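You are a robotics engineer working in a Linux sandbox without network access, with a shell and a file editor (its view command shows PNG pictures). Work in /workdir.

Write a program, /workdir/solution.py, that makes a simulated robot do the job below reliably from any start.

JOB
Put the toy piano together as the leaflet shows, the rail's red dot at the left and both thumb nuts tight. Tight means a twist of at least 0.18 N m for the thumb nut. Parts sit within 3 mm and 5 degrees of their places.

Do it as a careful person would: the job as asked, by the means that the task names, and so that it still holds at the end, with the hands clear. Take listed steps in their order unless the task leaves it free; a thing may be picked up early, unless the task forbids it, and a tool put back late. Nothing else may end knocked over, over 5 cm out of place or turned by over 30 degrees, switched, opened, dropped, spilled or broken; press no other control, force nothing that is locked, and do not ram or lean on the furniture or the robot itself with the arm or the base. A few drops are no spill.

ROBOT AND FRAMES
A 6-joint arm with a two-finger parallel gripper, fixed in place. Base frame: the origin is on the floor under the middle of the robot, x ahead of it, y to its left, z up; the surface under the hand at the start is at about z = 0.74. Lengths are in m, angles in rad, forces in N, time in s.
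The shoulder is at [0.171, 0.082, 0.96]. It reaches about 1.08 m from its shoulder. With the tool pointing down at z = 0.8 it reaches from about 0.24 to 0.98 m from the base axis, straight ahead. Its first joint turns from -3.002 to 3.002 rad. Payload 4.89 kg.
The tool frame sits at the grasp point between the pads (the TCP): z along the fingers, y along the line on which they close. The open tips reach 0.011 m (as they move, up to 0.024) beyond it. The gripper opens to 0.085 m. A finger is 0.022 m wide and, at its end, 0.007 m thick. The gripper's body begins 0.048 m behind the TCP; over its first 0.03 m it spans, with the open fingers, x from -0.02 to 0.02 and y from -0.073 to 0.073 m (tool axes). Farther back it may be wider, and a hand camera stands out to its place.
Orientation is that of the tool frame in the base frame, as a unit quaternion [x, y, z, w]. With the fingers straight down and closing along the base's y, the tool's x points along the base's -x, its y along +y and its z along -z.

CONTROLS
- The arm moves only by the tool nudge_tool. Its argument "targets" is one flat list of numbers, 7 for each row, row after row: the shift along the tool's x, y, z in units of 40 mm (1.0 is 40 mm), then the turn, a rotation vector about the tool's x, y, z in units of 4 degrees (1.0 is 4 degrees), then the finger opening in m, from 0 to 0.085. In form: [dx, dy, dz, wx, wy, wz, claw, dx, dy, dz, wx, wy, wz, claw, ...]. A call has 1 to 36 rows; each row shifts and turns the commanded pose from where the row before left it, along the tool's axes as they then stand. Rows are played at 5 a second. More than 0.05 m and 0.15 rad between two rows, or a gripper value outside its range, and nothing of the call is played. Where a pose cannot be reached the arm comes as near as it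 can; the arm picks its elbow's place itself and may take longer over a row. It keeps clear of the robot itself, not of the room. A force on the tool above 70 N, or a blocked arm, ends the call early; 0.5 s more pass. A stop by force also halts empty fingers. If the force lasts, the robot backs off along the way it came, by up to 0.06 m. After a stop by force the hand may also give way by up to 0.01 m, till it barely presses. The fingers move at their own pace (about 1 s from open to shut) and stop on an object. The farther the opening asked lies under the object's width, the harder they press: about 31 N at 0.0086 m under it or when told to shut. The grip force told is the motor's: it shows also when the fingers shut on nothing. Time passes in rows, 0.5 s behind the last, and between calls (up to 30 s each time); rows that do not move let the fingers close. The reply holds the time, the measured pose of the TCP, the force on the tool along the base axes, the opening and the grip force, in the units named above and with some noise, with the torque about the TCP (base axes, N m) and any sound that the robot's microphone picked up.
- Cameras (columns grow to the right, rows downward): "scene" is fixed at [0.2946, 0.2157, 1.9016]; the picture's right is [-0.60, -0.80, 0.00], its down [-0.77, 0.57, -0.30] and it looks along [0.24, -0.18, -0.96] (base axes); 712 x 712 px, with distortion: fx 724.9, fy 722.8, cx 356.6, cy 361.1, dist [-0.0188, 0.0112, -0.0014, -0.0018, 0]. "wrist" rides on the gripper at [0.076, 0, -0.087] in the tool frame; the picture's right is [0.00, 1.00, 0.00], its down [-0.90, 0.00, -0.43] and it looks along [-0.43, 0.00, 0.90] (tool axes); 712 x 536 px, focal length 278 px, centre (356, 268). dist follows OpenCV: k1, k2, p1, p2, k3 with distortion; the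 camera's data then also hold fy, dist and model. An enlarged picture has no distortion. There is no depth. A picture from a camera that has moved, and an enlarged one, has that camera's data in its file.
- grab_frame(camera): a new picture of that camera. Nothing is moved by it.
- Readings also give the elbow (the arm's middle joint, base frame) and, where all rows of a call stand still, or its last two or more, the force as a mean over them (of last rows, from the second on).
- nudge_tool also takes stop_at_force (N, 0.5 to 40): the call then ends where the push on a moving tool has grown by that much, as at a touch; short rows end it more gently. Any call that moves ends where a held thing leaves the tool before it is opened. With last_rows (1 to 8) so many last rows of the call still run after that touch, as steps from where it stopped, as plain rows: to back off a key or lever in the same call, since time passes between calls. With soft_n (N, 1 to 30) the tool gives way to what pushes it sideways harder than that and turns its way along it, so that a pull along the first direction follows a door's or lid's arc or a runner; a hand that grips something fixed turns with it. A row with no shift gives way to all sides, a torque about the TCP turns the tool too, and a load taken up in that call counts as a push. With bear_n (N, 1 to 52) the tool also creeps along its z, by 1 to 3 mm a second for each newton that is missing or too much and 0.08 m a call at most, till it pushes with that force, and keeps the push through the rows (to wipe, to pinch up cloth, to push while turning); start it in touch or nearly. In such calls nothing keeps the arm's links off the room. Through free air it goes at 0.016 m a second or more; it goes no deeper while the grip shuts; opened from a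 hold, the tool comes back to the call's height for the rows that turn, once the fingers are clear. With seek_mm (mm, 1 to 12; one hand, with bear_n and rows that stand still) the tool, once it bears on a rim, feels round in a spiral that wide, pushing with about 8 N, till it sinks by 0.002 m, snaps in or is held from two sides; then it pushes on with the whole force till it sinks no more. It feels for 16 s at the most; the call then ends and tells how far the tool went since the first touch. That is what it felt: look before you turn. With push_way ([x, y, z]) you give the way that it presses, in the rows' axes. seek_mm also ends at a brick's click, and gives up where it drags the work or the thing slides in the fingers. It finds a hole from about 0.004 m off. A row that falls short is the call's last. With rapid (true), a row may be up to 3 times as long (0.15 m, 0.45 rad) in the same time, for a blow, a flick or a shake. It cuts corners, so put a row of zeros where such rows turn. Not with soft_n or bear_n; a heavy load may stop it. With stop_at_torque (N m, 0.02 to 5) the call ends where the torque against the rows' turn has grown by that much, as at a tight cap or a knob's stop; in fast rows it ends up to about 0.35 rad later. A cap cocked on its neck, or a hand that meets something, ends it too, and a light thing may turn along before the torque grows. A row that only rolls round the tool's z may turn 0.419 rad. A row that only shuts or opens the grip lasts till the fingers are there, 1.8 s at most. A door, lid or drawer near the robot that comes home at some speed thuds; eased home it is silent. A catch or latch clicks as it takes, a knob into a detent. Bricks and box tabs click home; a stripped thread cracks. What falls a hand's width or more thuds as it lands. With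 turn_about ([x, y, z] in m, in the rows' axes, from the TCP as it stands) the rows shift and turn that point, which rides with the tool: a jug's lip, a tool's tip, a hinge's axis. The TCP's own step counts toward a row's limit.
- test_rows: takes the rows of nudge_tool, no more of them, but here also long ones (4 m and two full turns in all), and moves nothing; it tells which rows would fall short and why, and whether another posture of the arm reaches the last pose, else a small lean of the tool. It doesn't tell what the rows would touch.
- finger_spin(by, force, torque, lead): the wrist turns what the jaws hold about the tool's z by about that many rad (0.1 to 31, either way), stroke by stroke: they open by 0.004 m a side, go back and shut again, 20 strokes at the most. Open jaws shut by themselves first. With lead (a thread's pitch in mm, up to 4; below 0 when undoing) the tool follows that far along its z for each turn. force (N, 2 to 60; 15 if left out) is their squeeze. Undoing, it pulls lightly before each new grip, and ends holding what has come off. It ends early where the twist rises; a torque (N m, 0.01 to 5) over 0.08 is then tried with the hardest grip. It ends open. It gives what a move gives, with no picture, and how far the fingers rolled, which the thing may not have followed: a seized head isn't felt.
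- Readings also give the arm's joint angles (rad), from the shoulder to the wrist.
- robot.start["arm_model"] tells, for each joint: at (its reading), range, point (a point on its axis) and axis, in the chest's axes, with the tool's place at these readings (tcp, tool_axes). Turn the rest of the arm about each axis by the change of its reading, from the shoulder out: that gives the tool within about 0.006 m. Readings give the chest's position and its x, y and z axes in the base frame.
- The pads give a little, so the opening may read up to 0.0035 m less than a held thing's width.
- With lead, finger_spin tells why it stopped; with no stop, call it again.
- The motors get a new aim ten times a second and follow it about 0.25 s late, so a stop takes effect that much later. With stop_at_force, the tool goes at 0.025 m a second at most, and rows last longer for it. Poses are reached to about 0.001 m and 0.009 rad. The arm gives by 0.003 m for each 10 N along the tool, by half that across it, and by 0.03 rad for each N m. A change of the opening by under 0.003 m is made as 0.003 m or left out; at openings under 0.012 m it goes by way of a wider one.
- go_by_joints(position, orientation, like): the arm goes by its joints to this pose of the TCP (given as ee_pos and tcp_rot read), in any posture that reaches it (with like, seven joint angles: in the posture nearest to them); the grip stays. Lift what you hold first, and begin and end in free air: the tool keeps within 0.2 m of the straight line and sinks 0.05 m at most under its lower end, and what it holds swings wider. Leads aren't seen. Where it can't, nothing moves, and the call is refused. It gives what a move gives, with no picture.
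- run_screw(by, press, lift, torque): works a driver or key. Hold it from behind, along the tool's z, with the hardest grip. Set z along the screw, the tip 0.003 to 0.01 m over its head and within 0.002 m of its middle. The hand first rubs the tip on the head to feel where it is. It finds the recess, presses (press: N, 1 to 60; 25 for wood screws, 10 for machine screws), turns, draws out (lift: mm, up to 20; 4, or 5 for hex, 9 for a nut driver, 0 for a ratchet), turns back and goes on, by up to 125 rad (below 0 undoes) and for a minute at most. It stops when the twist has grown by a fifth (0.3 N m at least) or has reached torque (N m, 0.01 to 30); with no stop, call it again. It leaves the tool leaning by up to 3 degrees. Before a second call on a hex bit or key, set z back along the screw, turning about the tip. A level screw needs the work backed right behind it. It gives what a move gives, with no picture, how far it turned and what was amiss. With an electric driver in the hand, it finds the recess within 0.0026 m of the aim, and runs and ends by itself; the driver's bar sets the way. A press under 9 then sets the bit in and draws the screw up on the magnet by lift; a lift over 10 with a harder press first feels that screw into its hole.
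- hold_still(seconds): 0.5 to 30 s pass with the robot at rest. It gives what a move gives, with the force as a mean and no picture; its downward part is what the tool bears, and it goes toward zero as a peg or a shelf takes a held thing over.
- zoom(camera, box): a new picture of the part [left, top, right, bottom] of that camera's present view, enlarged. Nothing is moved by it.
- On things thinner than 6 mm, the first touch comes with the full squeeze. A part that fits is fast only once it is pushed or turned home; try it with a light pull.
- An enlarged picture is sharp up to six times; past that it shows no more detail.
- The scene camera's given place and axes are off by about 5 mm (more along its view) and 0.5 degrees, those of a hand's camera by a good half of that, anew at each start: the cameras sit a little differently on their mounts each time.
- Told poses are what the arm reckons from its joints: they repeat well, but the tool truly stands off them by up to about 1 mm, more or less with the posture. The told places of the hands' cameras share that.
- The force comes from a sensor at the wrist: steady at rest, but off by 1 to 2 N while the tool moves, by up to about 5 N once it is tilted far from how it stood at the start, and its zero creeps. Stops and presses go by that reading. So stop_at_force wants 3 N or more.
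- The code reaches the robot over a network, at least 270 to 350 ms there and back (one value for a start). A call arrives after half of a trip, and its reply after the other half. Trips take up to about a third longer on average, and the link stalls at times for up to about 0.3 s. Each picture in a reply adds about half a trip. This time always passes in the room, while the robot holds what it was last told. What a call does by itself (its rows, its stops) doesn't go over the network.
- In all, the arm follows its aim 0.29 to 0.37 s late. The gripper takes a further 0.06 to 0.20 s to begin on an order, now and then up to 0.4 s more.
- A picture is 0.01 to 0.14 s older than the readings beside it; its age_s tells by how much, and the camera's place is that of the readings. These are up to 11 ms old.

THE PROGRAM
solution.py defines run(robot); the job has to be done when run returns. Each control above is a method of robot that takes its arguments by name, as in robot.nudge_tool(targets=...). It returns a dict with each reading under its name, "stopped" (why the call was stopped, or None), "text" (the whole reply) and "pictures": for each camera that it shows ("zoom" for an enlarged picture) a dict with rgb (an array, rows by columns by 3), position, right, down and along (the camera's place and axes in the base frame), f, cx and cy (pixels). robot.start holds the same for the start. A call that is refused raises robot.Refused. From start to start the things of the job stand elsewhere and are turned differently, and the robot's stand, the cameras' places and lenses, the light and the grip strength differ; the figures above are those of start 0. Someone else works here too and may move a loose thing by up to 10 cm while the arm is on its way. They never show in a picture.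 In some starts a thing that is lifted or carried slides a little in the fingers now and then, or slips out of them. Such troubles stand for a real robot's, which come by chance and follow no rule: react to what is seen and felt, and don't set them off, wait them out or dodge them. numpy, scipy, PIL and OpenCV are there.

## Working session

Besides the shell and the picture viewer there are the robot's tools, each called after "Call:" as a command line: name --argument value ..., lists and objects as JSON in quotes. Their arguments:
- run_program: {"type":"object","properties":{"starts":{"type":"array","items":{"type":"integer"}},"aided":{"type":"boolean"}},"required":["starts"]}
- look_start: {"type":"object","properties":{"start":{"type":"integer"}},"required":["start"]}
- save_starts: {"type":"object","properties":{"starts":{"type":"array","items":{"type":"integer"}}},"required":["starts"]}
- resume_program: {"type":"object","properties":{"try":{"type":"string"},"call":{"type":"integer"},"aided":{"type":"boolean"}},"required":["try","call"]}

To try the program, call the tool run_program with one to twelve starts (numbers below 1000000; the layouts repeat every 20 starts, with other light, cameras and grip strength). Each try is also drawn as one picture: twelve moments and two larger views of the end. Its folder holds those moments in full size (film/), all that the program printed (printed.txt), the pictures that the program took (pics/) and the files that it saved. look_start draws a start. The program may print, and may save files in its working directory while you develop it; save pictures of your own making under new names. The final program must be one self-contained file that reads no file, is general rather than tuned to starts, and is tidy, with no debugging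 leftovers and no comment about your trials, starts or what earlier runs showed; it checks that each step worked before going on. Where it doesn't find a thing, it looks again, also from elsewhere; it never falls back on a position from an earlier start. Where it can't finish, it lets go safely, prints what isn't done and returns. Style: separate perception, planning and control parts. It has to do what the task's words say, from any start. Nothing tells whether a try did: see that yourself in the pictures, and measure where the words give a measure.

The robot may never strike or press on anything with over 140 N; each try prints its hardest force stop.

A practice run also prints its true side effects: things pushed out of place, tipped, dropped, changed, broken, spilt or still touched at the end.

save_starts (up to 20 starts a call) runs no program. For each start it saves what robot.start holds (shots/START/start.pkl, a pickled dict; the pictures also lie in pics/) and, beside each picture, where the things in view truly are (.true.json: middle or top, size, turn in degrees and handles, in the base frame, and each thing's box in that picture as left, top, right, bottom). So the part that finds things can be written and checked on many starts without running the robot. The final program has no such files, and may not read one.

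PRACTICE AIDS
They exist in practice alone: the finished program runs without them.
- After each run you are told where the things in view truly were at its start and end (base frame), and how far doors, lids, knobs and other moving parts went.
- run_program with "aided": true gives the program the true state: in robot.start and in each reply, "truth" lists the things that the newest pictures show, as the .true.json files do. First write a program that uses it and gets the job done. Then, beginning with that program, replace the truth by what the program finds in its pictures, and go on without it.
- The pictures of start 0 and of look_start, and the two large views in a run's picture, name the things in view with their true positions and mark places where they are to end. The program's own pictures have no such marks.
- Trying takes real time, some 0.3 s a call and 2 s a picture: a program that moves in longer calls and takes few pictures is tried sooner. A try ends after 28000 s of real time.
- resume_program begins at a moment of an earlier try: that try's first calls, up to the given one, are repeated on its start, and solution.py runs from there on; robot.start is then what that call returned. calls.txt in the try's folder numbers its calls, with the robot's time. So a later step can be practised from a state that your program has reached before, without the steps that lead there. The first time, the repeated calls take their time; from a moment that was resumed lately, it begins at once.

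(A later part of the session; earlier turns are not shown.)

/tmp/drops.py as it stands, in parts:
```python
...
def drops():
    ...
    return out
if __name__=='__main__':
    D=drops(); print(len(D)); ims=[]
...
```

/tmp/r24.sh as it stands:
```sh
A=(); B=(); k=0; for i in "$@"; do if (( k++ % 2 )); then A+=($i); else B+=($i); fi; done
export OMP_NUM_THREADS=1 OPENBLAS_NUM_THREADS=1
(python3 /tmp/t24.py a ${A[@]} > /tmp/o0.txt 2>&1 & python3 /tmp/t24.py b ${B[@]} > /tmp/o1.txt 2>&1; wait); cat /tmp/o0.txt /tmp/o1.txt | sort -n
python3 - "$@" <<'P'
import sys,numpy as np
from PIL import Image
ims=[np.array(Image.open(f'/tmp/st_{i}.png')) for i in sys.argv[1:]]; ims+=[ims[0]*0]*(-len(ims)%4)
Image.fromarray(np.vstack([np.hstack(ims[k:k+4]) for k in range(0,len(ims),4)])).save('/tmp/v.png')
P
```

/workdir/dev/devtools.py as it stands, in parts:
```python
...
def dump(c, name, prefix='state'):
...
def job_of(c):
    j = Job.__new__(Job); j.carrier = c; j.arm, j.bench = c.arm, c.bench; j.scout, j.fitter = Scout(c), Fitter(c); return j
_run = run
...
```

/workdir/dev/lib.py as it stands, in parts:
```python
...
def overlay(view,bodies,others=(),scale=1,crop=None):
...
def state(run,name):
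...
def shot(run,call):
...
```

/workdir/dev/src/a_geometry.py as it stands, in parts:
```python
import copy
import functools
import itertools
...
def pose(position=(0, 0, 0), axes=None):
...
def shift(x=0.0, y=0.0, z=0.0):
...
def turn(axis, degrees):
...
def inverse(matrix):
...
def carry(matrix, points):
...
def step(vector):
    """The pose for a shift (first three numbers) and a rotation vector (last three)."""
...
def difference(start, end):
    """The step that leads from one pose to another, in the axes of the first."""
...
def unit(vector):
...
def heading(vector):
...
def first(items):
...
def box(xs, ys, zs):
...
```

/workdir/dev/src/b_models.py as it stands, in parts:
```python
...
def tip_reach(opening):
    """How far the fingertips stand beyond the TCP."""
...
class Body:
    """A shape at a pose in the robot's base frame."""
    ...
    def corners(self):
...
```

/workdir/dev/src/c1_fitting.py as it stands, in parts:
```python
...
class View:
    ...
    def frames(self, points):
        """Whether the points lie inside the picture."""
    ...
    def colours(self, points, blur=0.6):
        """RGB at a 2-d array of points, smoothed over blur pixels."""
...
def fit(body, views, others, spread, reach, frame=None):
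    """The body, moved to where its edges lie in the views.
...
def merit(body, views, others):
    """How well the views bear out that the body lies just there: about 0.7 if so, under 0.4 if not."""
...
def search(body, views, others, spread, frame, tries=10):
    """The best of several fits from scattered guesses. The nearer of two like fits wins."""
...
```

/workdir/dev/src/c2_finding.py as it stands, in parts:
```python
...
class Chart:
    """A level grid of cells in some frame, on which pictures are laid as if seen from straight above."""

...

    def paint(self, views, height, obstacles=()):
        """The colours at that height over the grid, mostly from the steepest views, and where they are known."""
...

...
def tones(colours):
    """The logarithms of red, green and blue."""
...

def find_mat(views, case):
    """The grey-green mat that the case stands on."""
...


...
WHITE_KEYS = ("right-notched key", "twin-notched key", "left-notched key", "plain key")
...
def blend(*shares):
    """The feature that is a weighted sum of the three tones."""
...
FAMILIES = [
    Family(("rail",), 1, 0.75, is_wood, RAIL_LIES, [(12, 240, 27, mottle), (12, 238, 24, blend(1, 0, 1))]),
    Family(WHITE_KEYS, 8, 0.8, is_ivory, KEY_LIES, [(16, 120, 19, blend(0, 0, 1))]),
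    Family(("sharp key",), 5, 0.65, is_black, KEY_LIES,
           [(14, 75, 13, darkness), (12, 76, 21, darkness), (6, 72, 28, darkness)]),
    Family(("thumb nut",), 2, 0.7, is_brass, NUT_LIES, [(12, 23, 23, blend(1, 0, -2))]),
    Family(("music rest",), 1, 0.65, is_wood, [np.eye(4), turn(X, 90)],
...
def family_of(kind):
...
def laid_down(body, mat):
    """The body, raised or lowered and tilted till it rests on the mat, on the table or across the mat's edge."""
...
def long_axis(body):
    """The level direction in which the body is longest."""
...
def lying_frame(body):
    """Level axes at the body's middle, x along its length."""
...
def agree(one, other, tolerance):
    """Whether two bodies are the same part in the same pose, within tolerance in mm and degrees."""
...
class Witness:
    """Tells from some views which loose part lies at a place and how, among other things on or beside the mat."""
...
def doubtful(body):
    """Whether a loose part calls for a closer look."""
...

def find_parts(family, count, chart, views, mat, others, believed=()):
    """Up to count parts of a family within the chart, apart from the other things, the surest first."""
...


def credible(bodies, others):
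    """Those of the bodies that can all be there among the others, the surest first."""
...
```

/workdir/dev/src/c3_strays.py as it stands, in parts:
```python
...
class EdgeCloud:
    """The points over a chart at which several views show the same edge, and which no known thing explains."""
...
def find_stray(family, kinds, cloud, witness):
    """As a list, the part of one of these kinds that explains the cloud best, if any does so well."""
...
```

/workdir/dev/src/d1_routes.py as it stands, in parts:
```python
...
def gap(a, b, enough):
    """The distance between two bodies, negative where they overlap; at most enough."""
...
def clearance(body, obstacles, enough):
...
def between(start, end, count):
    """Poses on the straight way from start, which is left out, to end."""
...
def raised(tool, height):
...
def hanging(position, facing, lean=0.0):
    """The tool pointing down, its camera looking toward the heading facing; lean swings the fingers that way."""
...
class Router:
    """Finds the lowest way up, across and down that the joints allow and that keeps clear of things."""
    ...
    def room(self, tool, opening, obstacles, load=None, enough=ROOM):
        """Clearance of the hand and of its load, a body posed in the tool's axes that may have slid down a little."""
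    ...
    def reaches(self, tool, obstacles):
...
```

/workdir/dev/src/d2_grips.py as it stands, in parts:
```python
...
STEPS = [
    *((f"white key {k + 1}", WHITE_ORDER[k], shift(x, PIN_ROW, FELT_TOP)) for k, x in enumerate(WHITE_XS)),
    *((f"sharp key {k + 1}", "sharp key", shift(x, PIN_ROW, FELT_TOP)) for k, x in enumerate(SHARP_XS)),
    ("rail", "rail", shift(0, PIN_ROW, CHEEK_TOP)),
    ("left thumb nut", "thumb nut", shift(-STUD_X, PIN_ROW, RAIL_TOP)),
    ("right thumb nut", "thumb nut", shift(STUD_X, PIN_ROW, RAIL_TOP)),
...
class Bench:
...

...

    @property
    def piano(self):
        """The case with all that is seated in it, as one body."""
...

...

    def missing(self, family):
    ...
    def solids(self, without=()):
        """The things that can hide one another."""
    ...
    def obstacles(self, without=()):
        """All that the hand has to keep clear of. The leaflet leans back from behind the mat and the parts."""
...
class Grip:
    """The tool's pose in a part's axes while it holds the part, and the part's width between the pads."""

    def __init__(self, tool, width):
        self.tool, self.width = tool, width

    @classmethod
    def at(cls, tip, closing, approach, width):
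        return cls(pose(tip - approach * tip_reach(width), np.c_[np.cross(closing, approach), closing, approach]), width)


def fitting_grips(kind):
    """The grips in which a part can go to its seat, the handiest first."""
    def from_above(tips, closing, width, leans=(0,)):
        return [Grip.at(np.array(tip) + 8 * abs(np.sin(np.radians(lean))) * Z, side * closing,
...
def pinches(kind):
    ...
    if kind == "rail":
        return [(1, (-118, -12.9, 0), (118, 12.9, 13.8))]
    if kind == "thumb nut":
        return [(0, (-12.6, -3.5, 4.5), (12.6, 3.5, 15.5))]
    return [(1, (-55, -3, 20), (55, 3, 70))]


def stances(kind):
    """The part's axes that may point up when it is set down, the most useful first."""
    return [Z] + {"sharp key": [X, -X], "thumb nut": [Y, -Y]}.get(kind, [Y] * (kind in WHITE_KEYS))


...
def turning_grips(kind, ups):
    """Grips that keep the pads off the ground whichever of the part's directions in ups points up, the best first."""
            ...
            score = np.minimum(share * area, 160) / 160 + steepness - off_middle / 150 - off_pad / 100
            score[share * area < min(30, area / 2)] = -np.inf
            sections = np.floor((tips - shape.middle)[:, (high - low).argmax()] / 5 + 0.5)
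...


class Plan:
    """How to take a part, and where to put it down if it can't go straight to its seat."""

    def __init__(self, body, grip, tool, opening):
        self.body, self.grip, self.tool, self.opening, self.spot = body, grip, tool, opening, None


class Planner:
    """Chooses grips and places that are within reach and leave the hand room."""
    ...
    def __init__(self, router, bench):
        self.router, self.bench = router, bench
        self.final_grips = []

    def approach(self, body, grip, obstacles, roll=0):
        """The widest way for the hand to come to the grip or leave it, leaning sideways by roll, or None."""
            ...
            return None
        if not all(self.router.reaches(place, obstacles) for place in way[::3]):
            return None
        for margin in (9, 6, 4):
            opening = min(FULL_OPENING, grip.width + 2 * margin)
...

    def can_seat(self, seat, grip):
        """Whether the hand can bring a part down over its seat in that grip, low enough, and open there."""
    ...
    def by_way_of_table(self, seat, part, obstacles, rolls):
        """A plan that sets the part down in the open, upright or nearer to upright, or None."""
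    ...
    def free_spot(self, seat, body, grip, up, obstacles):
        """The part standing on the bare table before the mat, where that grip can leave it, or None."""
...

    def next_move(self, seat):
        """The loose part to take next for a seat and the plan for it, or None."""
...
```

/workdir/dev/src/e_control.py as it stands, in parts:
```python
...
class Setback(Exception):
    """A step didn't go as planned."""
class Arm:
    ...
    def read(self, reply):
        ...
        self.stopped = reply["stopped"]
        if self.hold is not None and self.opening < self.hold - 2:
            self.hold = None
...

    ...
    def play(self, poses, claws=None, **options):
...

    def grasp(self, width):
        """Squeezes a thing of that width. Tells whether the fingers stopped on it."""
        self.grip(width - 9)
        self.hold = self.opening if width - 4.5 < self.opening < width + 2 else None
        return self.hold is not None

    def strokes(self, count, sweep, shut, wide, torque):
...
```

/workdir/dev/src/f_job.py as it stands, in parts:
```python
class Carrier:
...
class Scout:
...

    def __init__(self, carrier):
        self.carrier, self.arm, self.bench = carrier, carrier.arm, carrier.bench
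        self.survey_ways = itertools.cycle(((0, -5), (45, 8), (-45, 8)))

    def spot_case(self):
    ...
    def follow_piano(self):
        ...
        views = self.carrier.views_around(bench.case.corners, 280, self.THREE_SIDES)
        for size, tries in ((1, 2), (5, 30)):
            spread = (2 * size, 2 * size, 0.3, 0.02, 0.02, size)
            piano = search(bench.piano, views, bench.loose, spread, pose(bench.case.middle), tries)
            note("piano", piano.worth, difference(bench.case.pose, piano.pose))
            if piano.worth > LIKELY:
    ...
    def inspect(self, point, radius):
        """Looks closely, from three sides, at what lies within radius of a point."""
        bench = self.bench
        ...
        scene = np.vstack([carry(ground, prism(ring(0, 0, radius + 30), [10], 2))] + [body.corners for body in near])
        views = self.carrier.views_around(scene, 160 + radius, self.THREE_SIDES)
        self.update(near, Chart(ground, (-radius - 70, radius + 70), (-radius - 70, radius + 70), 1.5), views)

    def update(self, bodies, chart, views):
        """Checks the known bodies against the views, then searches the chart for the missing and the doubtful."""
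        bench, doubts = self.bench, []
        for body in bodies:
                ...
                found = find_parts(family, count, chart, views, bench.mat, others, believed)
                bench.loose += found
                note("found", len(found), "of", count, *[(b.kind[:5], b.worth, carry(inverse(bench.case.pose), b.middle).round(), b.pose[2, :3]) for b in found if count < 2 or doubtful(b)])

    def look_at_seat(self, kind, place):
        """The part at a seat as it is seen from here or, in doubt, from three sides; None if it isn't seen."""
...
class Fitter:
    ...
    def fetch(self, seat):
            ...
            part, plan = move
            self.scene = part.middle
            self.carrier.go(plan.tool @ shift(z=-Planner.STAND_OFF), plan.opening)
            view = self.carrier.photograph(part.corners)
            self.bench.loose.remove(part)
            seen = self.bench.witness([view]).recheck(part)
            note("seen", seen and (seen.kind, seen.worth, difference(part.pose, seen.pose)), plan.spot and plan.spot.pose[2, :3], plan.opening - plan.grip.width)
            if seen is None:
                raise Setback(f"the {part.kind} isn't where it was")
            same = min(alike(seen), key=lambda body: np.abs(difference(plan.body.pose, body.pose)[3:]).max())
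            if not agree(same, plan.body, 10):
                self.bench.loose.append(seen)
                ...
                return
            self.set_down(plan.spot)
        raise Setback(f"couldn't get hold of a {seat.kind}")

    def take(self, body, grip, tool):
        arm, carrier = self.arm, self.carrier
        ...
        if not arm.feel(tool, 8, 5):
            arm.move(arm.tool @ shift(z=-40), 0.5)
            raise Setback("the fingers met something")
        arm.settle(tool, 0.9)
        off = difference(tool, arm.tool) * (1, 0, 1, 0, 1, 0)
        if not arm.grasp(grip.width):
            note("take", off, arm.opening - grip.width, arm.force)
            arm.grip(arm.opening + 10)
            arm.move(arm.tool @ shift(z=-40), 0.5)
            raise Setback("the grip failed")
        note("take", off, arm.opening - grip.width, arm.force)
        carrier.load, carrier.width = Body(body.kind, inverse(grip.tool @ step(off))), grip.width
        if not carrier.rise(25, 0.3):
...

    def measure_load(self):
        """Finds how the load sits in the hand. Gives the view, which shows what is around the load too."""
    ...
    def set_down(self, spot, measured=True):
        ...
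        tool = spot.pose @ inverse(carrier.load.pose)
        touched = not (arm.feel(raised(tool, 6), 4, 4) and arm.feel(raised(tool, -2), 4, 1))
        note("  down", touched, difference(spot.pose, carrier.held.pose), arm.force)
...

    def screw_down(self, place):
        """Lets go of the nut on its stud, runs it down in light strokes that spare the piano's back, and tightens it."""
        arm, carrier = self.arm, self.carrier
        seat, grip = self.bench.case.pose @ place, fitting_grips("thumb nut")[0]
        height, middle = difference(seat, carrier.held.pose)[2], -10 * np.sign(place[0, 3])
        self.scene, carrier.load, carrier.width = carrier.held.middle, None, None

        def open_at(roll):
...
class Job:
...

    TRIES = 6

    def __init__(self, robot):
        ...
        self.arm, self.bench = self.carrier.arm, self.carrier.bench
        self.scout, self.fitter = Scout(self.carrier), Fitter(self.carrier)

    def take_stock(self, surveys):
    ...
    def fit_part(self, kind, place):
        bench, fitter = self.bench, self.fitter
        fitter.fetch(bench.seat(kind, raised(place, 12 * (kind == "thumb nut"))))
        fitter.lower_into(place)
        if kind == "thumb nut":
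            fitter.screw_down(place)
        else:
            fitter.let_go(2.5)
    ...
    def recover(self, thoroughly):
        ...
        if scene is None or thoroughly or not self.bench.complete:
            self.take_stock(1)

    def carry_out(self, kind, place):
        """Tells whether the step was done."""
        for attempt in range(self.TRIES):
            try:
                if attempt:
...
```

```bash
cd /workdir; python3 - <<'E'
def sub(p, a, b, n=1):
    s=open(p).read(); assert s.count(a)>=1, (p,a); open(p,'w').write(s.replace(a,b) if n==0 else s.replace(a,b,n))
P='dev/src/c2_finding.py'
sub(P,'''def find_mat(views, case):''','''def relocate(piano, views):
    """The piano after a shove: it is fitted where its cheeks and its lid cover the most red."""
    tops = np.vstack([box((-114, -100, 100, 114), range(-100, 1, 20), [CHEEK_TOP]),
                      box(range(-116, 117, 29), (52, 99), [LID_TOP])])
    shoves = itertools.product(range(-120, 121, 8), range(-120, 121, 8), range(-30, 31, 5))
    poses = np.array([piano.pose @ shift(x, y) @ turn(Z, angle) for x, y, angle in shoves])
    points = np.array([carry(where, tops) for where in poses])
    redness = sum(np.clip(blend(1, -1, 0)(*tones(view.colours(points))), 0, 0.8) * view.frames(points) for view in views)
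    guesses = [Body("case", where, piano.shape) for where in poses[np.argsort(-redness.mean(axis=1))[:6]]]
    return max((fit(guess, views, (), (8, 8, 0.3, 0.02, 0.02, 3), 16) for guess in guesses),
               key=lambda found: merit(found, views, ()))


def find_mat(views, case):''')

P='dev/src/d2_grips.py'
sub(P,'''    """The tool's pose in a part's axes while it holds the part, and the part's width between the pads."""

    def __init__(self, tool, width):
        self.tool, self.width = tool, width

    @classmethod
    def at(cls, tip, closing, approach, width):
        return cls(pose(tip - approach * tip_reach(width), np.c_[np.cross(closing, approach), closing, approach]), width)
''','''    """The tool's pose in a part's axes while it holds the part, and the part's width between the pads.

    In a rough grip the pads don't meet flat faces, so the part may turn between them.
    """

    def __init__(self, tool, width, rough=False):
        self.tool, self.width, self.rough = tool, width, rough

    @classmethod
    def at(cls, tip, closing, approach, width):
        axes = np.c_[np.cross(closing, approach), closing, approach]
        return cls(pose(tip - approach * tip_reach(width), axes), width)
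''')
sub(P,'''        return [(1, (-118, -12.9, 0), (118, 12.9, 13.8))]
''','''        return [(axis, (-118, -12.9, 0), (118, 12.9, 13.8)) for axis in (1, 2)]
''')
sub(P,'''    return [(1, (-55, -3, 20), (55, 3, 70))]
''','''    return [(1, (-55, -3, 5), (55, 3, 70)), (2, (-15, -3, 0), (15, 3, 76.1))]
''')
sub(P,'''    return [Z] + {"sharp key": [X, -X], "thumb nut": [Y, -Y]}.get(kind, [Y] * (kind in WHITE_KEYS))
''','''    return [Z, Y] if kind in WHITE_KEYS else [Z, Y, -Y] if kind == "thumb nut" else [Z, X, -X]
''')
sub(P,"score[share * area < min(30, area / 2)] = -np.inf","score[share * area < min(30, area / 16)] = -np.inf")
sub(P,'''class Plan:
    """How to take a part, and where to put it down if it can't go straight to its seat."""

    def __init__(self, body, grip, tool, opening):
        self.body, self.grip, self.tool, self.opening, self.spot = body, grip, tool, opening, None
''','''def rough_grips(body):
    """Grips from above that span some section of a part as it lies, the best first."""
    ranked, round_part = [], body.kind == "thumb nut"
    for yaw, lean in itertools.product(range(0, 180, 20) if round_part else (0, 90), (0, 20, -20, 40, -40)):
        frame = lying_frame(body) @ turn(Z, yaw) @ turn(Y, lean)
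        points = carry(inverse(frame) @ body.pose, body.shape.points)
        for x, depth in itertools.product(6 * np.arange(-19, 20), (18, 13, 9, 6)):
            section = points[np.abs(points[:, 0] - x) < 11]
            if len(section) < 10 or np.ptp(section[:, 0]) < 12:
                continue
            tip, left, right = section[:, 2].max() - depth, section[:, 1].min(), section[:, 1].max()
            if right - left - 1 < np.ptp(section[section[:, 2] > tip + 2.5, 1]) < FULL_OPENING - 8:
                for side in (1, -1):
                    grip = Grip.at(np.array([x, (left + right) / 2, tip]), side * Y, -Z, right - left)
                    ranked.append((abs(x) / 50 + abs(lean) / 50 + grip.width / 60 - depth / 12,
                                   Grip(inverse(body.pose) @ frame @ grip.tool, grip.width, rough=True)))
    return [grip for _, grip in sorted(ranked, key=operator.itemgetter(0))]


class Plan:
    """How to take a part, and where to put it down if it can't go straight to its seat."""

    def __init__(self, body, grip, tool, opening):
        self.body, self.grip, self.tool, self.opening, self.spot = body, grip, tool, opening, None


class Drag:
    """Where to set the shut fingertips on a part, and the level shift that slides it into the open."""

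    def __init__(self, tool, way):
        self.tool, self.way = tool, way
''')
sub(P,'''        self.final_grips = []

''','''        self.final_grips, self.misses = [], []

''')
sub(P,'''        if not all(self.router.reaches(place, obstacles) for place in way[::3]):
            return None
''','''        if any(np.abs(difference(tool, miss)).max() < 3 for miss in self.misses):
            return None
        if not all(self.router.reaches(place, obstacles) for place in way[::3]):
            return None
''')
s=open(P).read()
i=s.index('    def next_move(self, seat):')
s=s[:i]+'''    def roughly(self, part, obstacles):
        """A plan that only gets an awkwardly lying part out onto the bare table, or None."""
        deadline = time.process_time() + 2 * self.PATIENCE
        lengthwise = (part.shape.high - part.shape.low).argmax()
        up = part.pose[2, :3] * (np.arange(3) != lengthwise if part.shape.radius > 30 else 1)
        for grip in rough_grips(part):
            plan = time.process_time() < deadline and self.approach(part, grip, obstacles)
            if plan:
                plan.spot = first(self.free_spot(None, part, grip, way, obstacles)
                                  for way in (unit(up), part.pose[2, :3]))
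                if plan.spot:
                    return plan
        return None

    def dragging(self, part, obstacles, wanted):
        """A drag that leaves the part at least the room wanted on all sides, and more than it has, or None."""
        standing = [thing for thing in obstacles if thing.kind not in ("table", "mat")]
        top, deepest = np.r_[part.middle[:2], part.corners[:, 2].max()], min(0, clearance(part, obstacles, 1)) - 1.2

        def room_after(way, things):
            return clearance(Body(part.kind, pose(way) @ part.pose), things, 25)

        ways = [length * turn(Z, angle)[:3, 0] for length in (20, 35, 55, 80) for angle in range(0, 360, 20)]
        wanted = max(wanted, room_after(0, standing) + 4)
        for way in sorted(ways, key=lambda way: np.linalg.norm(way) / 12 - room_after(way, standing)):
            path = np.linspace(0, way, 8)
            if room_after(way, standing) < wanted or min(room_after(at, obstacles) for at in path) < deepest:
                continue
            for lean, ahead, facing in itertools.product((0, 15, 30), (0, 4, 8), range(0, 360, 45)):
                tips = hanging(top + ahead * unit(way), heading(long_axis(part)) + facing, lean)
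                tool = raised(tips, 11 * np.sin(np.radians(lean))) @ shift(z=-tip_reach(0))
                places = [pose(at) @ tool for at in path] + [raised(tool, height) for height in (15, 35)]
                if (all(self.router.room(place, 0, obstacles, enough=2) >= 2 for place in places)
                        and all(self.router.reaches(place, obstacles) for place in places[7:])):
                    return Drag(tool, way)
        return None

    def make_room(self, part):
        """A part to move and the plan or the drag for it that bring the part into the open, or None."""
        def around(body):
            return self.bench.obstacles(without=[body])

        beside = [other for other in self.bench.loose
                  if other is not part and other.kind != "music rest" and gap(part, other, 45) < 45]
        ways = [(part, lambda body: self.roughly(body, around(body))),
                (part, lambda body: self.dragging(body, around(body), 16))]
        for other in sorted(beside, key=lambda other: gap(part, other, 45)):
            ways += [(other, lambda body: self.by_way_of_table(None, body, around(body), [0, 9, -9])),
                     (other, lambda body: self.roughly(body, around(body))),
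                     (other, lambda body: self.dragging(body, around(body), 16))]
        for body, way in ways + [(part, lambda body: self.dragging(body, around(body), 0))]:
            plan = way(body)
            if plan:
                return body, plan
        return None

    def wanted_parts(self, seat):
        """What lies on the piano goes first. A key that isn't upright may be another than it seems."""
        loose = sorted(self.bench.loose,
                       key=lambda part: np.linalg.norm(part.middle - seat.middle) + 150 * doubtful(part))
        return (self.bench.strays or [part for part in loose if part.kind == seat.kind]
                or [part for part in loose if part.kind in family_of(seat.kind).kinds and part.pose[2, 2] < 0.7])

    def next_move(self, seat):
        """The loose part to move next for a seat and the plan or the drag for it, or None."""
        self.final_grips = [grip for grip in fitting_grips(seat.kind) if self.can_seat(seat, grip)]
        parts = [self.uppermost(part) for part in self.wanted_parts(seat)]
        for rolls, way, part in itertools.product(([0], [9, -9]), (self.straight_to, self.by_way_of_table), parts):
            plan = way(seat, part, self.bench.obstacles(without=[part]), rolls)
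            if plan:
                return part, plan
        return first(self.make_room(part) for part in parts)

    def uppermost(self, part):
        """The part or, if others lie on it, the one on top."""
        above = [other for other in self.bench.loose if other.middle[2] > part.middle[2]
                 and gap(Body(part.kind, raised(part.pose, 8)), other, 0) < -3]
        return self.uppermost(above[0]) if above else part
'''
open(P,'w').write(s)

P='dev/src/e_control.py'
sub(P,"if self.hold is not None and self.opening < self.hold - 2:","if self.hold is not None and self.opening < self.hold:")
sub(P,'''    def grasp(self, width):
        """Squeezes a thing of that width. Tells whether the fingers stopped on it."""
        self.grip(width - 9)
        self.hold = self.opening if width - 4.5 < self.opening < width + 2 else None
        return self.hold is not None
''','''    def grasp(self, width, rough=False):
        """Squeezes a thing of that width, or of any up to it. Tells whether the fingers stopped on it.

        Keeps in hold the opening under which the thing is gone.
        """
        self.grip(0 if rough else width - 9)
        if (3 if rough else width - 4.5) < self.opening < width + 2 + 2 * rough:
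            self.hold = 2.5 if rough else self.opening - 2
        return self.hold is not None
''')

P='dev/src/f_job.py'
sub(P,'''        for size, tries in ((1, 2), (5, 30)):
            spread = (2 * size, 2 * size, 0.3, 0.02, 0.02, size)
            piano = search(bench.piano, views, bench.loose, spread, pose(bench.case.middle), tries)
''','''        for shoved in (False, True):
            piano = relocate(bench.piano, views) if shoved else bench.piano
            piano = search(piano, views, bench.loose, (2, 2, 0.3, 0.02, 0.02, 1), pose(piano.middle), 3)
''')
sub(P,'''        """Looks closely, from three sides, at what lies within radius of a point."""''','''        """Looks closely, from five sides, at what lies within radius of a point."""''')
sub(P,'''        views = self.carrier.views_around(scene, 160 + radius, self.THREE_SIDES)
        self.update(near, Chart(ground, (-radius - 70, radius + 70), (-radius - 70, radius + 70), 1.5), views)

    def update(self, bodies, chart, views):
        """Checks the known bodies against the views, then searches the chart for the missing and the doubtful."""
''','''        views = self.carrier.views_around(scene, 155 + radius, self.FIVE_SIDES)
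        span = (-radius - 70, radius + 70)
        self.update(near, Chart(ground, span, span, 1.5), views, closely=len(views) > 2)

    def comb(self):
        """Inspects the piano and then the whole bench, until nothing is missing."""
        for point in carry(self.bench.case.pose, [(0, -30, 0), *sorted(self.STATIONS, key=np.linalg.norm)]):
            if not self.bench.complete:
                self.inspect(point, 110)

    def update(self, bodies, chart, views, closely=False):
        """Checks the known bodies against the views, then searches the chart for the missing and the doubtful."""
''')
sub(P,'''                bench.loose += found
''','''                if closely and sum(body.worth > family.sure for body in found) < count:
                    found = credible(found + self.find_strays(family, chart, views, found), others)[:count]
                bench.loose += found
''')
sub(P,'''    def look_at_seat(self, kind, place):''','''    def find_strays(self, family, chart, views, found):
        """Looks for a part of the family that lies anyhow, apart from those that were found beyond doubt."""
        bench = self.bench
        sure = [body for body in found if body.worth > family.sure]
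        kinds = bench.absent([body.kind for body in sure]) & set(family.kinds)
        known = sure + [thing for thing in bench.obstacles() if thing.kind != "leaflet"]
        cloud = EdgeCloud(chart, 150 if chart.covers(bench.case.middle) else 80, views, known, family.hue)
        return find_stray(family, sorted(kinds), cloud, Witness(views, bench.solids() + sure, bench.mat))

    def look_at_seat(self, kind, place):''')
sub(P,'''    def __init__(self, carrier):
        self.carrier, self.arm, self.bench = carrier, carrier.arm, carrier.bench
        self.planner = Planner(carrier.router, self.bench)
''','''    def __init__(self, carrier, scout):
        self.carrier, self.arm, self.bench, self.scout = carrier, carrier.arm, carrier.bench, scout
        self.planner = Planner(carrier.router, self.bench)
''')
sub(P,'''            self.scene = part.middle
            self.carrier.go(plan.tool''','''            self.scene = part.middle
            if isinstance(plan, Drag):
                self.drag(part, plan)
                continue
            self.carrier.go(plan.tool''')
sub(P,"            self.set_down(plan.spot)\n","            self.set_down(plan.spot, measured=not plan.grip.rough)\n")
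sub(P,'''    def take(self, body, grip, tool):''','''    def drag(self, part, plan):
        """Slides a part along under the shut fingertips, and sees where it has got to."""
        arm, carrier = self.arm, self.carrier
        carrier.go(raised(plan.tool, 35), 0)
        arm.feel(raised(plan.tool, 4), 4, 4)
        if not arm.feel(raised(plan.tool, -12), 3, 1):
            leg = between(arm.tool, pose(plan.way) @ arm.tool, int(np.linalg.norm(plan.way) / 3))
            arm.play(leg, bear_n=4, push_way=(-arm.tool[2, :3]).tolist())
        note("drag", plan.way, difference(plan.tool, arm.tool), arm.force)
        carrier.rise(50, 0.5)
        self.scout.inspect(part.middle + plan.way / 2, 70)

    def take(self, body, grip, tool):''')
sub(P,'''            arm.move(arm.tool @ shift(z=-40), 0.5)
            raise Setback("the fingers met something")
''','''            self.give_up_on(tool, "the fingers met something")
''')
sub(P,'''        if not arm.grasp(grip.width):
            note("take", off, arm.opening - grip.width, arm.force)
            arm.grip(arm.opening + 10)
            arm.move(arm.tool @ shift(z=-40), 0.5)
            raise Setback("the grip failed")
        note("take", off, arm.opening - grip.width, arm.force)
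''','''        if not arm.grasp(grip.width, grip.rough):
            note("take", off, arm.opening - grip.width, arm.force)
            arm.grip(max(arm.opening, grip.width) + 8)
            self.give_up_on(tool, "the grip failed")
        note("take", grip.rough, off, arm.opening - grip.width, arm.force)
''')
sub(P,'''    def measure_load(self):''','''    def give_up_on(self, tool, why):
        """Backs away from a grip, which isn't tried again for this step."""
        self.planner.misses.append(tool)
        self.arm.move(self.arm.tool @ shift(z=-40), 0.5)
        raise Setback(why)

    def measure_load(self):''')
sub(P,"arm.feel(raised(tool, -2), 4, 1))","arm.feel(raised(tool, -2 if measured else -8), 4, 1))")
sub(P,'''        if seen is None:
            raise Setback(f"the {spot.kind} didn't stay as it was put down")
        self.bench.loose.append(seen)
''','''        self.bench.loose += [seen] * bool(seen)
        if seen is None or seen.worth < 0.6 or not measured:
            self.scout.inspect(spot.middle, 45 + spot.shape.radius / 2)
''')
sub(P,'''    def screw_down(self, place):
        """Lets go of the nut on its stud, runs it down in light strokes that spare the piano's back, and tightens it."""
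        arm, carrier = self.arm, self.carrier
        seat, grip = self.bench.case.pose @ place, fitting_grips("thumb nut")[0]
        height, middle = difference(seat, carrier.held.pose)[2], -10 * np.sign(place[0, 3])
        self.scene, carrier.load, carrier.width = carrier.held.middle, None, None
''','''    def screw_down(self, nut, place):
        """Runs a nut down its stud in light strokes that spare the piano's back, and tightens it."""
        arm, carrier = self.arm, self.carrier
        seat, grip = self.bench.case.pose @ place, fitting_grips("thumb nut")[0]
        height, middle = difference(seat, nut.pose)[2], -10 * np.sign(place[0, 3])
        if carrier.load is None:
            carrier.go(raised(seat @ grip.tool, height + 35), grip.width + 8)
            self.bench.loose.remove(nut)
        self.scene, carrier.load, carrier.width = nut.middle, None, None
''')
sub(P,'''        self.scout, self.fitter = Scout(self.carrier), Fitter(self.carrier)
''','''        self.scout = Scout(self.carrier)
        self.fitter = Fitter(self.carrier, self.scout)
''')
sub(P,'''        fitter.fetch(bench.seat(kind, raised(place, 12 * (kind == "thumb nut"))))
        fitter.lower_into(place)
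        if kind == "thumb nut":
            fitter.screw_down(place)
''','''        started = first(part for part in bench.loose if on_stud(part, bench.seat(kind, place)))
        if not started:
            fitter.fetch(bench.seat(kind, raised(place, 12 * (kind == "thumb nut"))))
            fitter.lower_into(place)
        if kind == "thumb nut":
            fitter.screw_down(started or self.carrier.held, place)
''')
sub(P,'''            self.take_stock(1)

''','''            self.take_stock(1)
        if thoroughly:
            self.scout.comb()

''')
sub(P,'''        """Tells whether the step was done."""
''','''        """Tells whether the step was done."""
        self.fitter.planner.misses.clear()
''')
sub(P,"TRIES = 6","TRIES = 8")
sub('dev/src/c2_finding.py','''def find_parts(family''','''def on_stud(part, seat):
    """Whether a part is a thumb nut that sits upright on the stud of its seat."""
    off = np.abs(carry(inverse(seat.pose), part.pose[:3, 3]))
    return part.kind == seat.kind == "thumb nut" and part.pose[2, 2] > 0.97 and (off < (2.5, 2.5, 14)).all()


def find_parts(family''')
sub('dev/src/c2_finding.py','''    def paint(self, views''','''    def covers(self, point):
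        return np.linalg.norm((self.points - point)[..., :2], axis=2).min() < self.cell

    def paint(self, views''')
sub('dev/src/d2_grips.py','''    @property
    def complete(self):''','''    def absent(self, besides):
        """The kinds of which not all parts are known, even with the kinds besides."""
        known = [kind for kind, _ in self.seated] + [body.kind for body in self.loose] + besides
        return set(collections.Counter(kind for _, kind, _ in STEPS) - collections.Counter(known))

    @property
    def complete(self):''')
sub('dev/src/a_geometry.py','import copy\n','import collections\nimport copy\n')
sub('dev/devtools.py',"j.scout, j.fitter = Scout(c), Fitter(c); return j","j.scout = Scout(c); j.fitter = Fitter(c, j.scout); return j")
E
cat > /tmp/t25.py <<'E'
exec(open('/tmp/drops.py').read().split("if __name__")[0])
def note(*a): pass
D=drops()
for i in map(int,sys.argv[2:]):
    run,kind,cs,sc=D[i]; S=[shot(run,c) for c in cs]; b=S[0][0]; views=[v for _,v in S]
    ground=b.case.pose@pose(sc*(1,1,0)); t=time.time()
    s=Scout.__new__(Scout); s.bench=b
    near=[x for x in b.loose if np.linalg.norm((x.middle-ground[:3,3])[:2])<110]; old=list(b.loose)
    s.update(near,Chart(ground,(-180,180),(-180,180),1.5),views,True); t1=time.time()-t
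    new=[x for x in b.loose if not any(agree(x,y,8) for y in old)]
    mine=sorted([x for x in new if x.kind in family_of(kind).kinds],key=lambda x:np.linalg.norm(x.middle-ground[:3,3]))
    msg='NOT FOUND'; show=list(new)
    if mine:
        part=mine[0]; pl=Planner(Router(b.kin),b); pl.wanted_parts=lambda seat:[part]
        n=len(b.seated); name,k,place=next((st for st in STEPS[n:] if st[1]==part.kind),next(st for st in STEPS if st[1]==part.kind))
        mv=pl.next_move(b.seat(k,raised(place,12*(k=='thumb nut'))))
        msg=f'{part.worth:.2f} up {part.pose[2,:3].round(1)} '+('NO PLAN' if not mv else ('other ' if mv[0] is not part else '')+('drag '+str(mv[1].way.round()) if isinstance(mv[1],Drag) else 'rough %.0f'%mv[1].grip.width if mv[1].grip.rough else 'table' if mv[1].spot else 'straight'))
        pickle.dump([(x.kind,x.pose,x.worth) for x in [part]+[x for x in b.loose if x is not part]],open(f'/tmp/drop_{i}.pkl','wb'))
    print(i,kind[:5],f'{t1:.0f}s {time.time()-t-t1:.0f}s',len(new),'missing',[b.missing(f) for f in FAMILIES],msg,flush=True)
    v=views[len(views)//2]; im=cv2.resize(overlay(v,show,b.solids()),(398,300)); cv2.putText(im,f'{i} {kind[:5]} {msg}',(3,15),0,.5,(255,255,0),1)
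    Image.fromarray(im).save(f'/tmp/st_{i}.png')
E
sed 's/t24/t25/g' /tmp/r24.sh > /tmp/r25.sh; time timeout 570 bash /tmp/r25.sh 0 1 2 3 4 5 6 7 8 9 10 11
```

```text
0 right 3s 2s 1 missing [0, 0, 0, 0, 0] 1.01 up [ 0. -0.  1.] table
1 plain 8s 2s 2 missing [0, 0, 0, 0, 0] 0.98 up [-0.  0.  1.] table
2 sharp 55s 1s 1 missing [0, 2, 0, 0, 0] 0.70 up [-1.  0. -0.] rough 31
3 thumb 106s 0s 0 missing [0, 2, 1, 1, 0] NOT FOUND
4 sharp 78s 0s 2 missing [0, 1, 1, 1, 0] 0.84 up [0. 0. 1.] straight
5 left- 7s 1s 1 missing [0, 0, 0, 0, 0] 0.96 up [ 0. -0.  1.] straight
6 plain 7s 2s 2 missing [0, 0, 0, 0, 0] 0.90 up [0. 0. 1.] table
7 sharp 62s 0s 1 missing [0, 1, 1, 0, 0] NOT FOUND
8 thumb 96s 0s 1 missing [0, 2, 1, 0, 0] 0.69 up [-0.1 -0.  -1. ] table
9 sharp 110s 0s 0 missing [0, 2, 2, 1, 0] NOT FOUND
10 plain 41s 0s 1 missing [0, 1, 0, 0, 0] 1.02 up [0. 0. 1.] straight
11 sharp 57s 0s 1 missing [0, 1, 1, 0, 0] NOT FOUND
real	5m56.644s
user	10m14.314s
sys	0m21.773s
```

View /tmp/v.png

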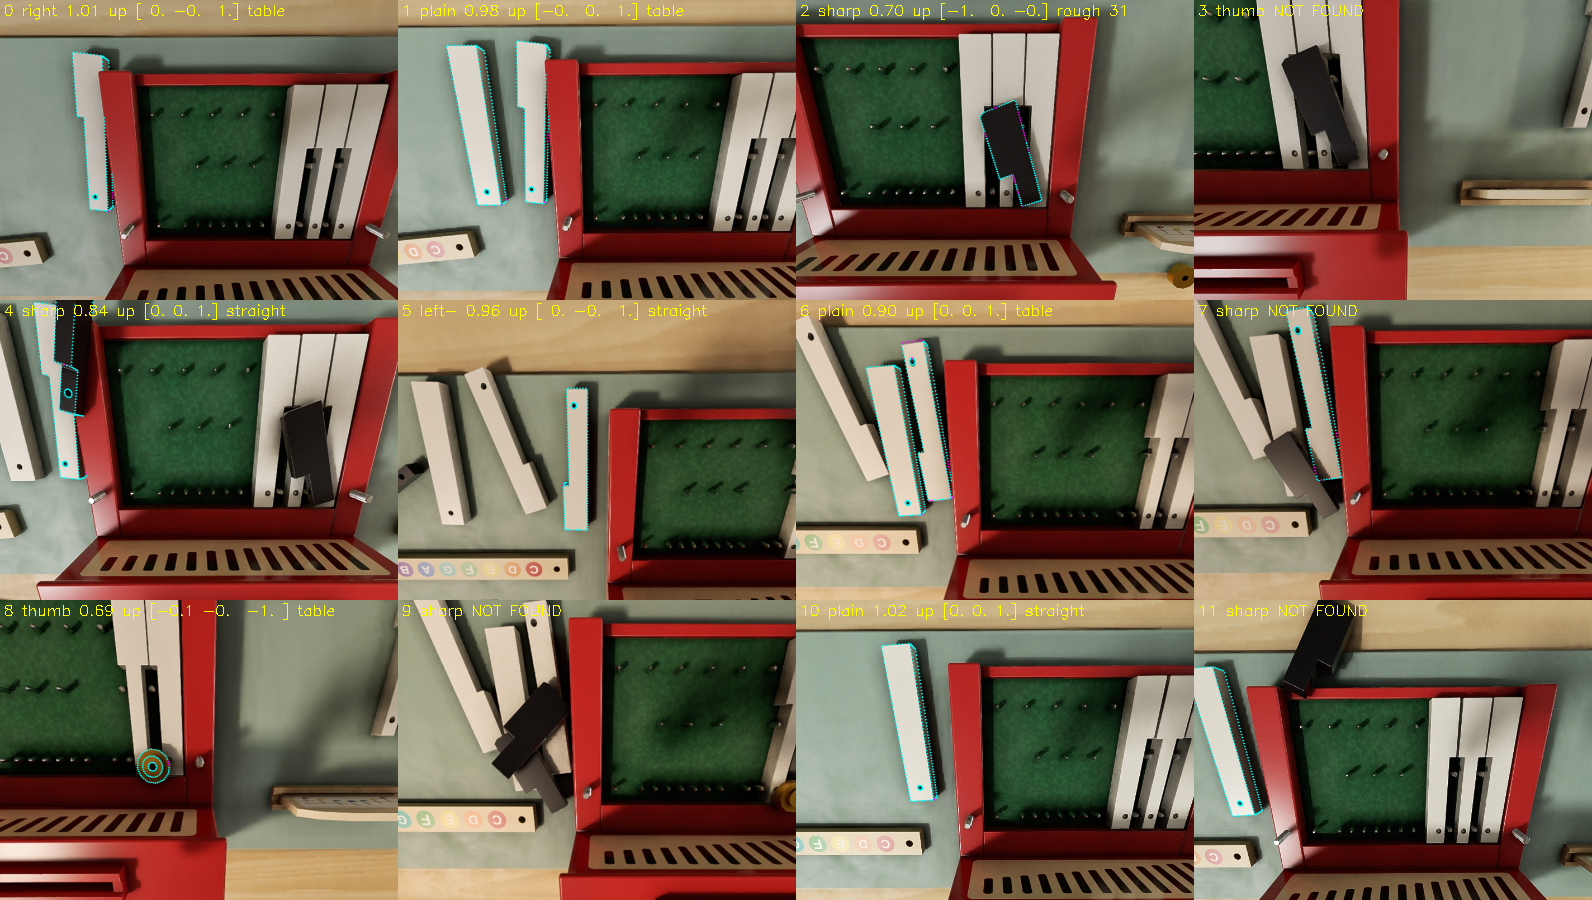

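```bash
cd /workdir; ls runs | grep 024; cat > /tmp/t26.py <<'E'
exec(open('/workdir/dev/lib.py').read())
def note(*a): pass
def chain(nseat,kind,local,label):
    b=state('024*254',str(nseat)); pl=Planner(Router(b.kin),b)
    old=next(x for x in b.loose if x.kind==kind); b.loose.remove(old)
    part=Body(kind,b.case.pose@local); part.worth=.8
    if local[2,3]==0: part=laid_down(part,b.mat)
    b.loose.append(part); name,k,place=STEPS[nseat]; out=[]
    for n in range(6):
        pl.wanted_parts=lambda seat:[part]; t=time.time()
        mv=pl.next_move(b.seat(k,raised(place,12*(k=='thumb nut'))))
        if not mv: out.append(f'NO PLAN {time.time()-t:.0f}s'); break
        who,p=mv; o='other ' if who is not part else ''
        if isinstance(p,Drag): new=Body(who.kind,pose(p.way)@who.pose); out.append(f'{o}drag {np.linalg.norm(p.way):.0f} {time.time()-t:.0f}s')
        elif p.spot is None: out.append(f'straight {time.time()-t:.0f}s'); break
        else: new=p.spot; out.append(f"{o}{'rough' if p.grip.rough else 'table'} w{p.grip.width:.0f} {new.pose[2,:3].round(1)} {time.time()-t:.0f}s")
        new.worth=.8; b.loose.remove(who); b.loose.append(new)
        if who is part: part=new
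    print(label,' | '.join(out),flush=True)
T=[(13,'rail',shift(0,-170,0)@turn(X,90),'rail side'),(13,'rail',shift(0,-170,0)@turn(X,180),'rail upside down'),
(13,'rail',shift(0,-30,44)@turn(Z,8),'rail on sharps'),(13,'rail',shift(0,-118,0),'rail against front'),
(16,'music rest',shift(0,-150,0)@turn(X,90),'rest flat'),(16,'music rest',shift(0,-230,0)@turn(X,-90),'rest flat other'),
(16,'music rest',shift(0,-90,47)@turn(X,-90),'rest on keys'),(16,'music rest',shift(0,40,143.2)@turn(X,-90),'rest on lid'),
(14,'thumb nut',shift(-132,0,0),'nut against cheek'),(14,'thumb nut',shift(-132,70,0),'nut against back'),(14,'thumb nut',shift(-12,-20,39)@turn(Y,25),'nut on keys'),
(14,'thumb nut',shift(-80,36,34),'nut behind rail'),
(8,'sharp key',shift(-124,20,0),'sharp against cheek'),(8,'sharp key',shift(-30,15,38.3)@turn(Z,20)@turn(Y,90),'sharp side on keys'),(8,'sharp key',shift(30,-118,0)@turn(Z,-90)@turn(Y,90),'sharp side at front'),
(2,'left-notched key',shift(-130,10,0),'white against cheek'),(2,'left-notched key',shift(-127,10,0)@turn(Y,90),'white side against cheek'),(2,'left-notched key',shift(-30,10,38)@turn(Y,45),'white diamond'),(2,'left-notched key',shift(-30,-200,0)@turn(Y,180),'white upside down')]
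for t in T[int(sys.argv[1])::2]: chain(*t)
E
export OMP_NUM_THREADS=1 OPENBLAS_NUM_THREADS=1; (timeout 560 python3 /tmp/t26.py 0 > /tmp/o0.txt 2>&1 & timeout 560 python3 /tmp/t26.py 1 > /tmp/o1.txt 2>&1; wait); cat /tmp/o0.txt /tmp/o1.txt
```

```text
024_start240
024_start241
024_start243
024_start244
024_start246
024_start251
024_start254
024_start257
rail side table w14 [ 1. -0.  0.] 0s | straight 0s
rail on sharps straight 0s
rest flat table w76 [ 1. -0. -0.] 0s | table w6 [ 0. -0.  1.] 0s | straight 0s
rest on keys table w76 [ 1.  0. -0.] 0s | table w6 [ 0. -0.  1.] 0s | straight 0s
nut against cheek rough w25 [-0.  0.  1.] 6s | straight 0s
nut on keys rough w28 [-0.4  0.   0.9] 4s | straight 0s
sharp against cheek rough w75 [-0.  0.  1.] 6s | straight 0s
sharp side at front rough w77 [-1.  0. -0.] 1s | rough w31 [-1. -0. -0.] 0s | rough w31 [-1.  0. -0.] 0s | rough w31 [-1.  0. -0.] 0s | rough w31 [-1.  0. -0.] 0s | rough w31 [-1.  0. -0.] 0s
white side against cheek NO PLAN 10s
white upside down table w17 [ 0.  1. -0.] 0s | table w17 [0. 0. 1.] 0s | straight 0s
rail upside down table w26 [1. 0. 0.] 0s | straight 0s
rail against front drag 35 20s | straight 0s
rest flat other table w76 [ 1.  0. -0.] 0s | table w6 [ 0. -0.  1.] 0s | straight 0s
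rest on lid table w76 [ 1.  0. -0.] 0s | table w6 [ 0. -0.  1.] 0s | straight 0s
nut against back rough w25 [-0.  0.  1.] 5s | straight 0s
nut behind rail NO PLAN 8s
sharp side on keys rough w31 [-1. -0. -0.] 1s | rough w31 [-1. -0. -0.] 1s | rough w31 [-1. -0. -0.] 1s | rough w31 [-1.  0. -0.] 1s | rough w31 [-1. -0. -0.] 1s | rough w31 [-1. -0. -0.] 1s
white against cheek drag 35 9s | straight 0s
white diamond rough w24 [-0.7  0.   0.7] 0s | rough w24 [-0.7  0.   0.7] 0s | rough w24 [-0.7  0.   0.7] 0s | rough w24 [-0.7  0.   0.7] 0s | rough w24 [-0.7  0.   0.7] 0s | rough w24 [-0.7  0.   0.7] 0s
```

```bash
cd /workdir; cat > /tmp/t27.py <<'E'
exec(open('/tmp/t26.py').read().split('T=[')[0])
b=state('024*254','8'); pl=Planner(Router(b.kin),b)
part=laid_down(Body('sharp key',b.case.pose@shift(30,-218,0)@turn(Z,-90)@turn(Y,90)),b.mat); print(part.pose)
seat=b.seat(*STEPS[8][1:]); pl.final_grips=[g for g in fitting_grips(seat.kind) if pl.can_seat(seat,g)]; print(len(pl.final_grips))
G=turning_grips('sharp key',np.array([part.pose[2,:3],Z])); print(len(G)); ob=b.obstacles()
for g in G[:20]:
    p=pl.approach(part,g,ob); t=part.pose@g.tool
    print(g.tool[:3,2],g.tool[:3,3],bool(p),pl.router.room(t,g.width,ob,enough=3),[round(pl.router.room(t@shift(z=-k),g.width+8,[part,*ob],enough=3),1) for k in (0,10,25)], p and bool(pl.free_spot(seat,part,g,Z,ob)))
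chain(14,'thumb nut',shift(-80,39.2,34),'trough'); chain(14,'thumb nut',shift(-105,39.2,34),'trough')
chain(2,'left-notched key',shift(-136,10,0)@turn(Y,90),'white side against cheek')
E
python3 /tmp/t27.py
```

```text
[[  0.    -0.    -1.   406.36]
 [  0.    -1.     0.   101.45]
 [ -1.    -0.    -0.   745.25]
 [  0.     0.     0.     1.  ]]
10
6
[ 0.71  0.   -0.71] [-14.63 -25.75  20.39] False 2.1110172451652076 [3, 3, 3] None
[ 0.71  0.   -0.71] [-14.63 -25.75  20.39] False 2.1110172451652076 [3, 3, 3] None
[ 0.59  0.   -0.81] [-14.45 -25.75  20.88] False 2.5218966260081466 [3, 3, 3] None
[ 0.59  0.   -0.81] [-14.45 -25.75  20.88] False -4.307798741227721 [np.float64(-4.3), np.float64(1.6), 3] None
[ 0.81  0.   -0.59] [-15.32 -25.75  19.65] False 2.653405103193048 [3, 3, 3] None
[ 0.81  0.   -0.59] [-15.32 -25.75  19.65] False 2.653405103193048 [3, 3, 3] None
trough NO PLAN 9s
trough NO PLAN 8s
white side against cheek drag 35 3s | table w17 [0. 1. 0.] 1s | table w17 [-0. -0.  1.] 0s | straight 0s
```

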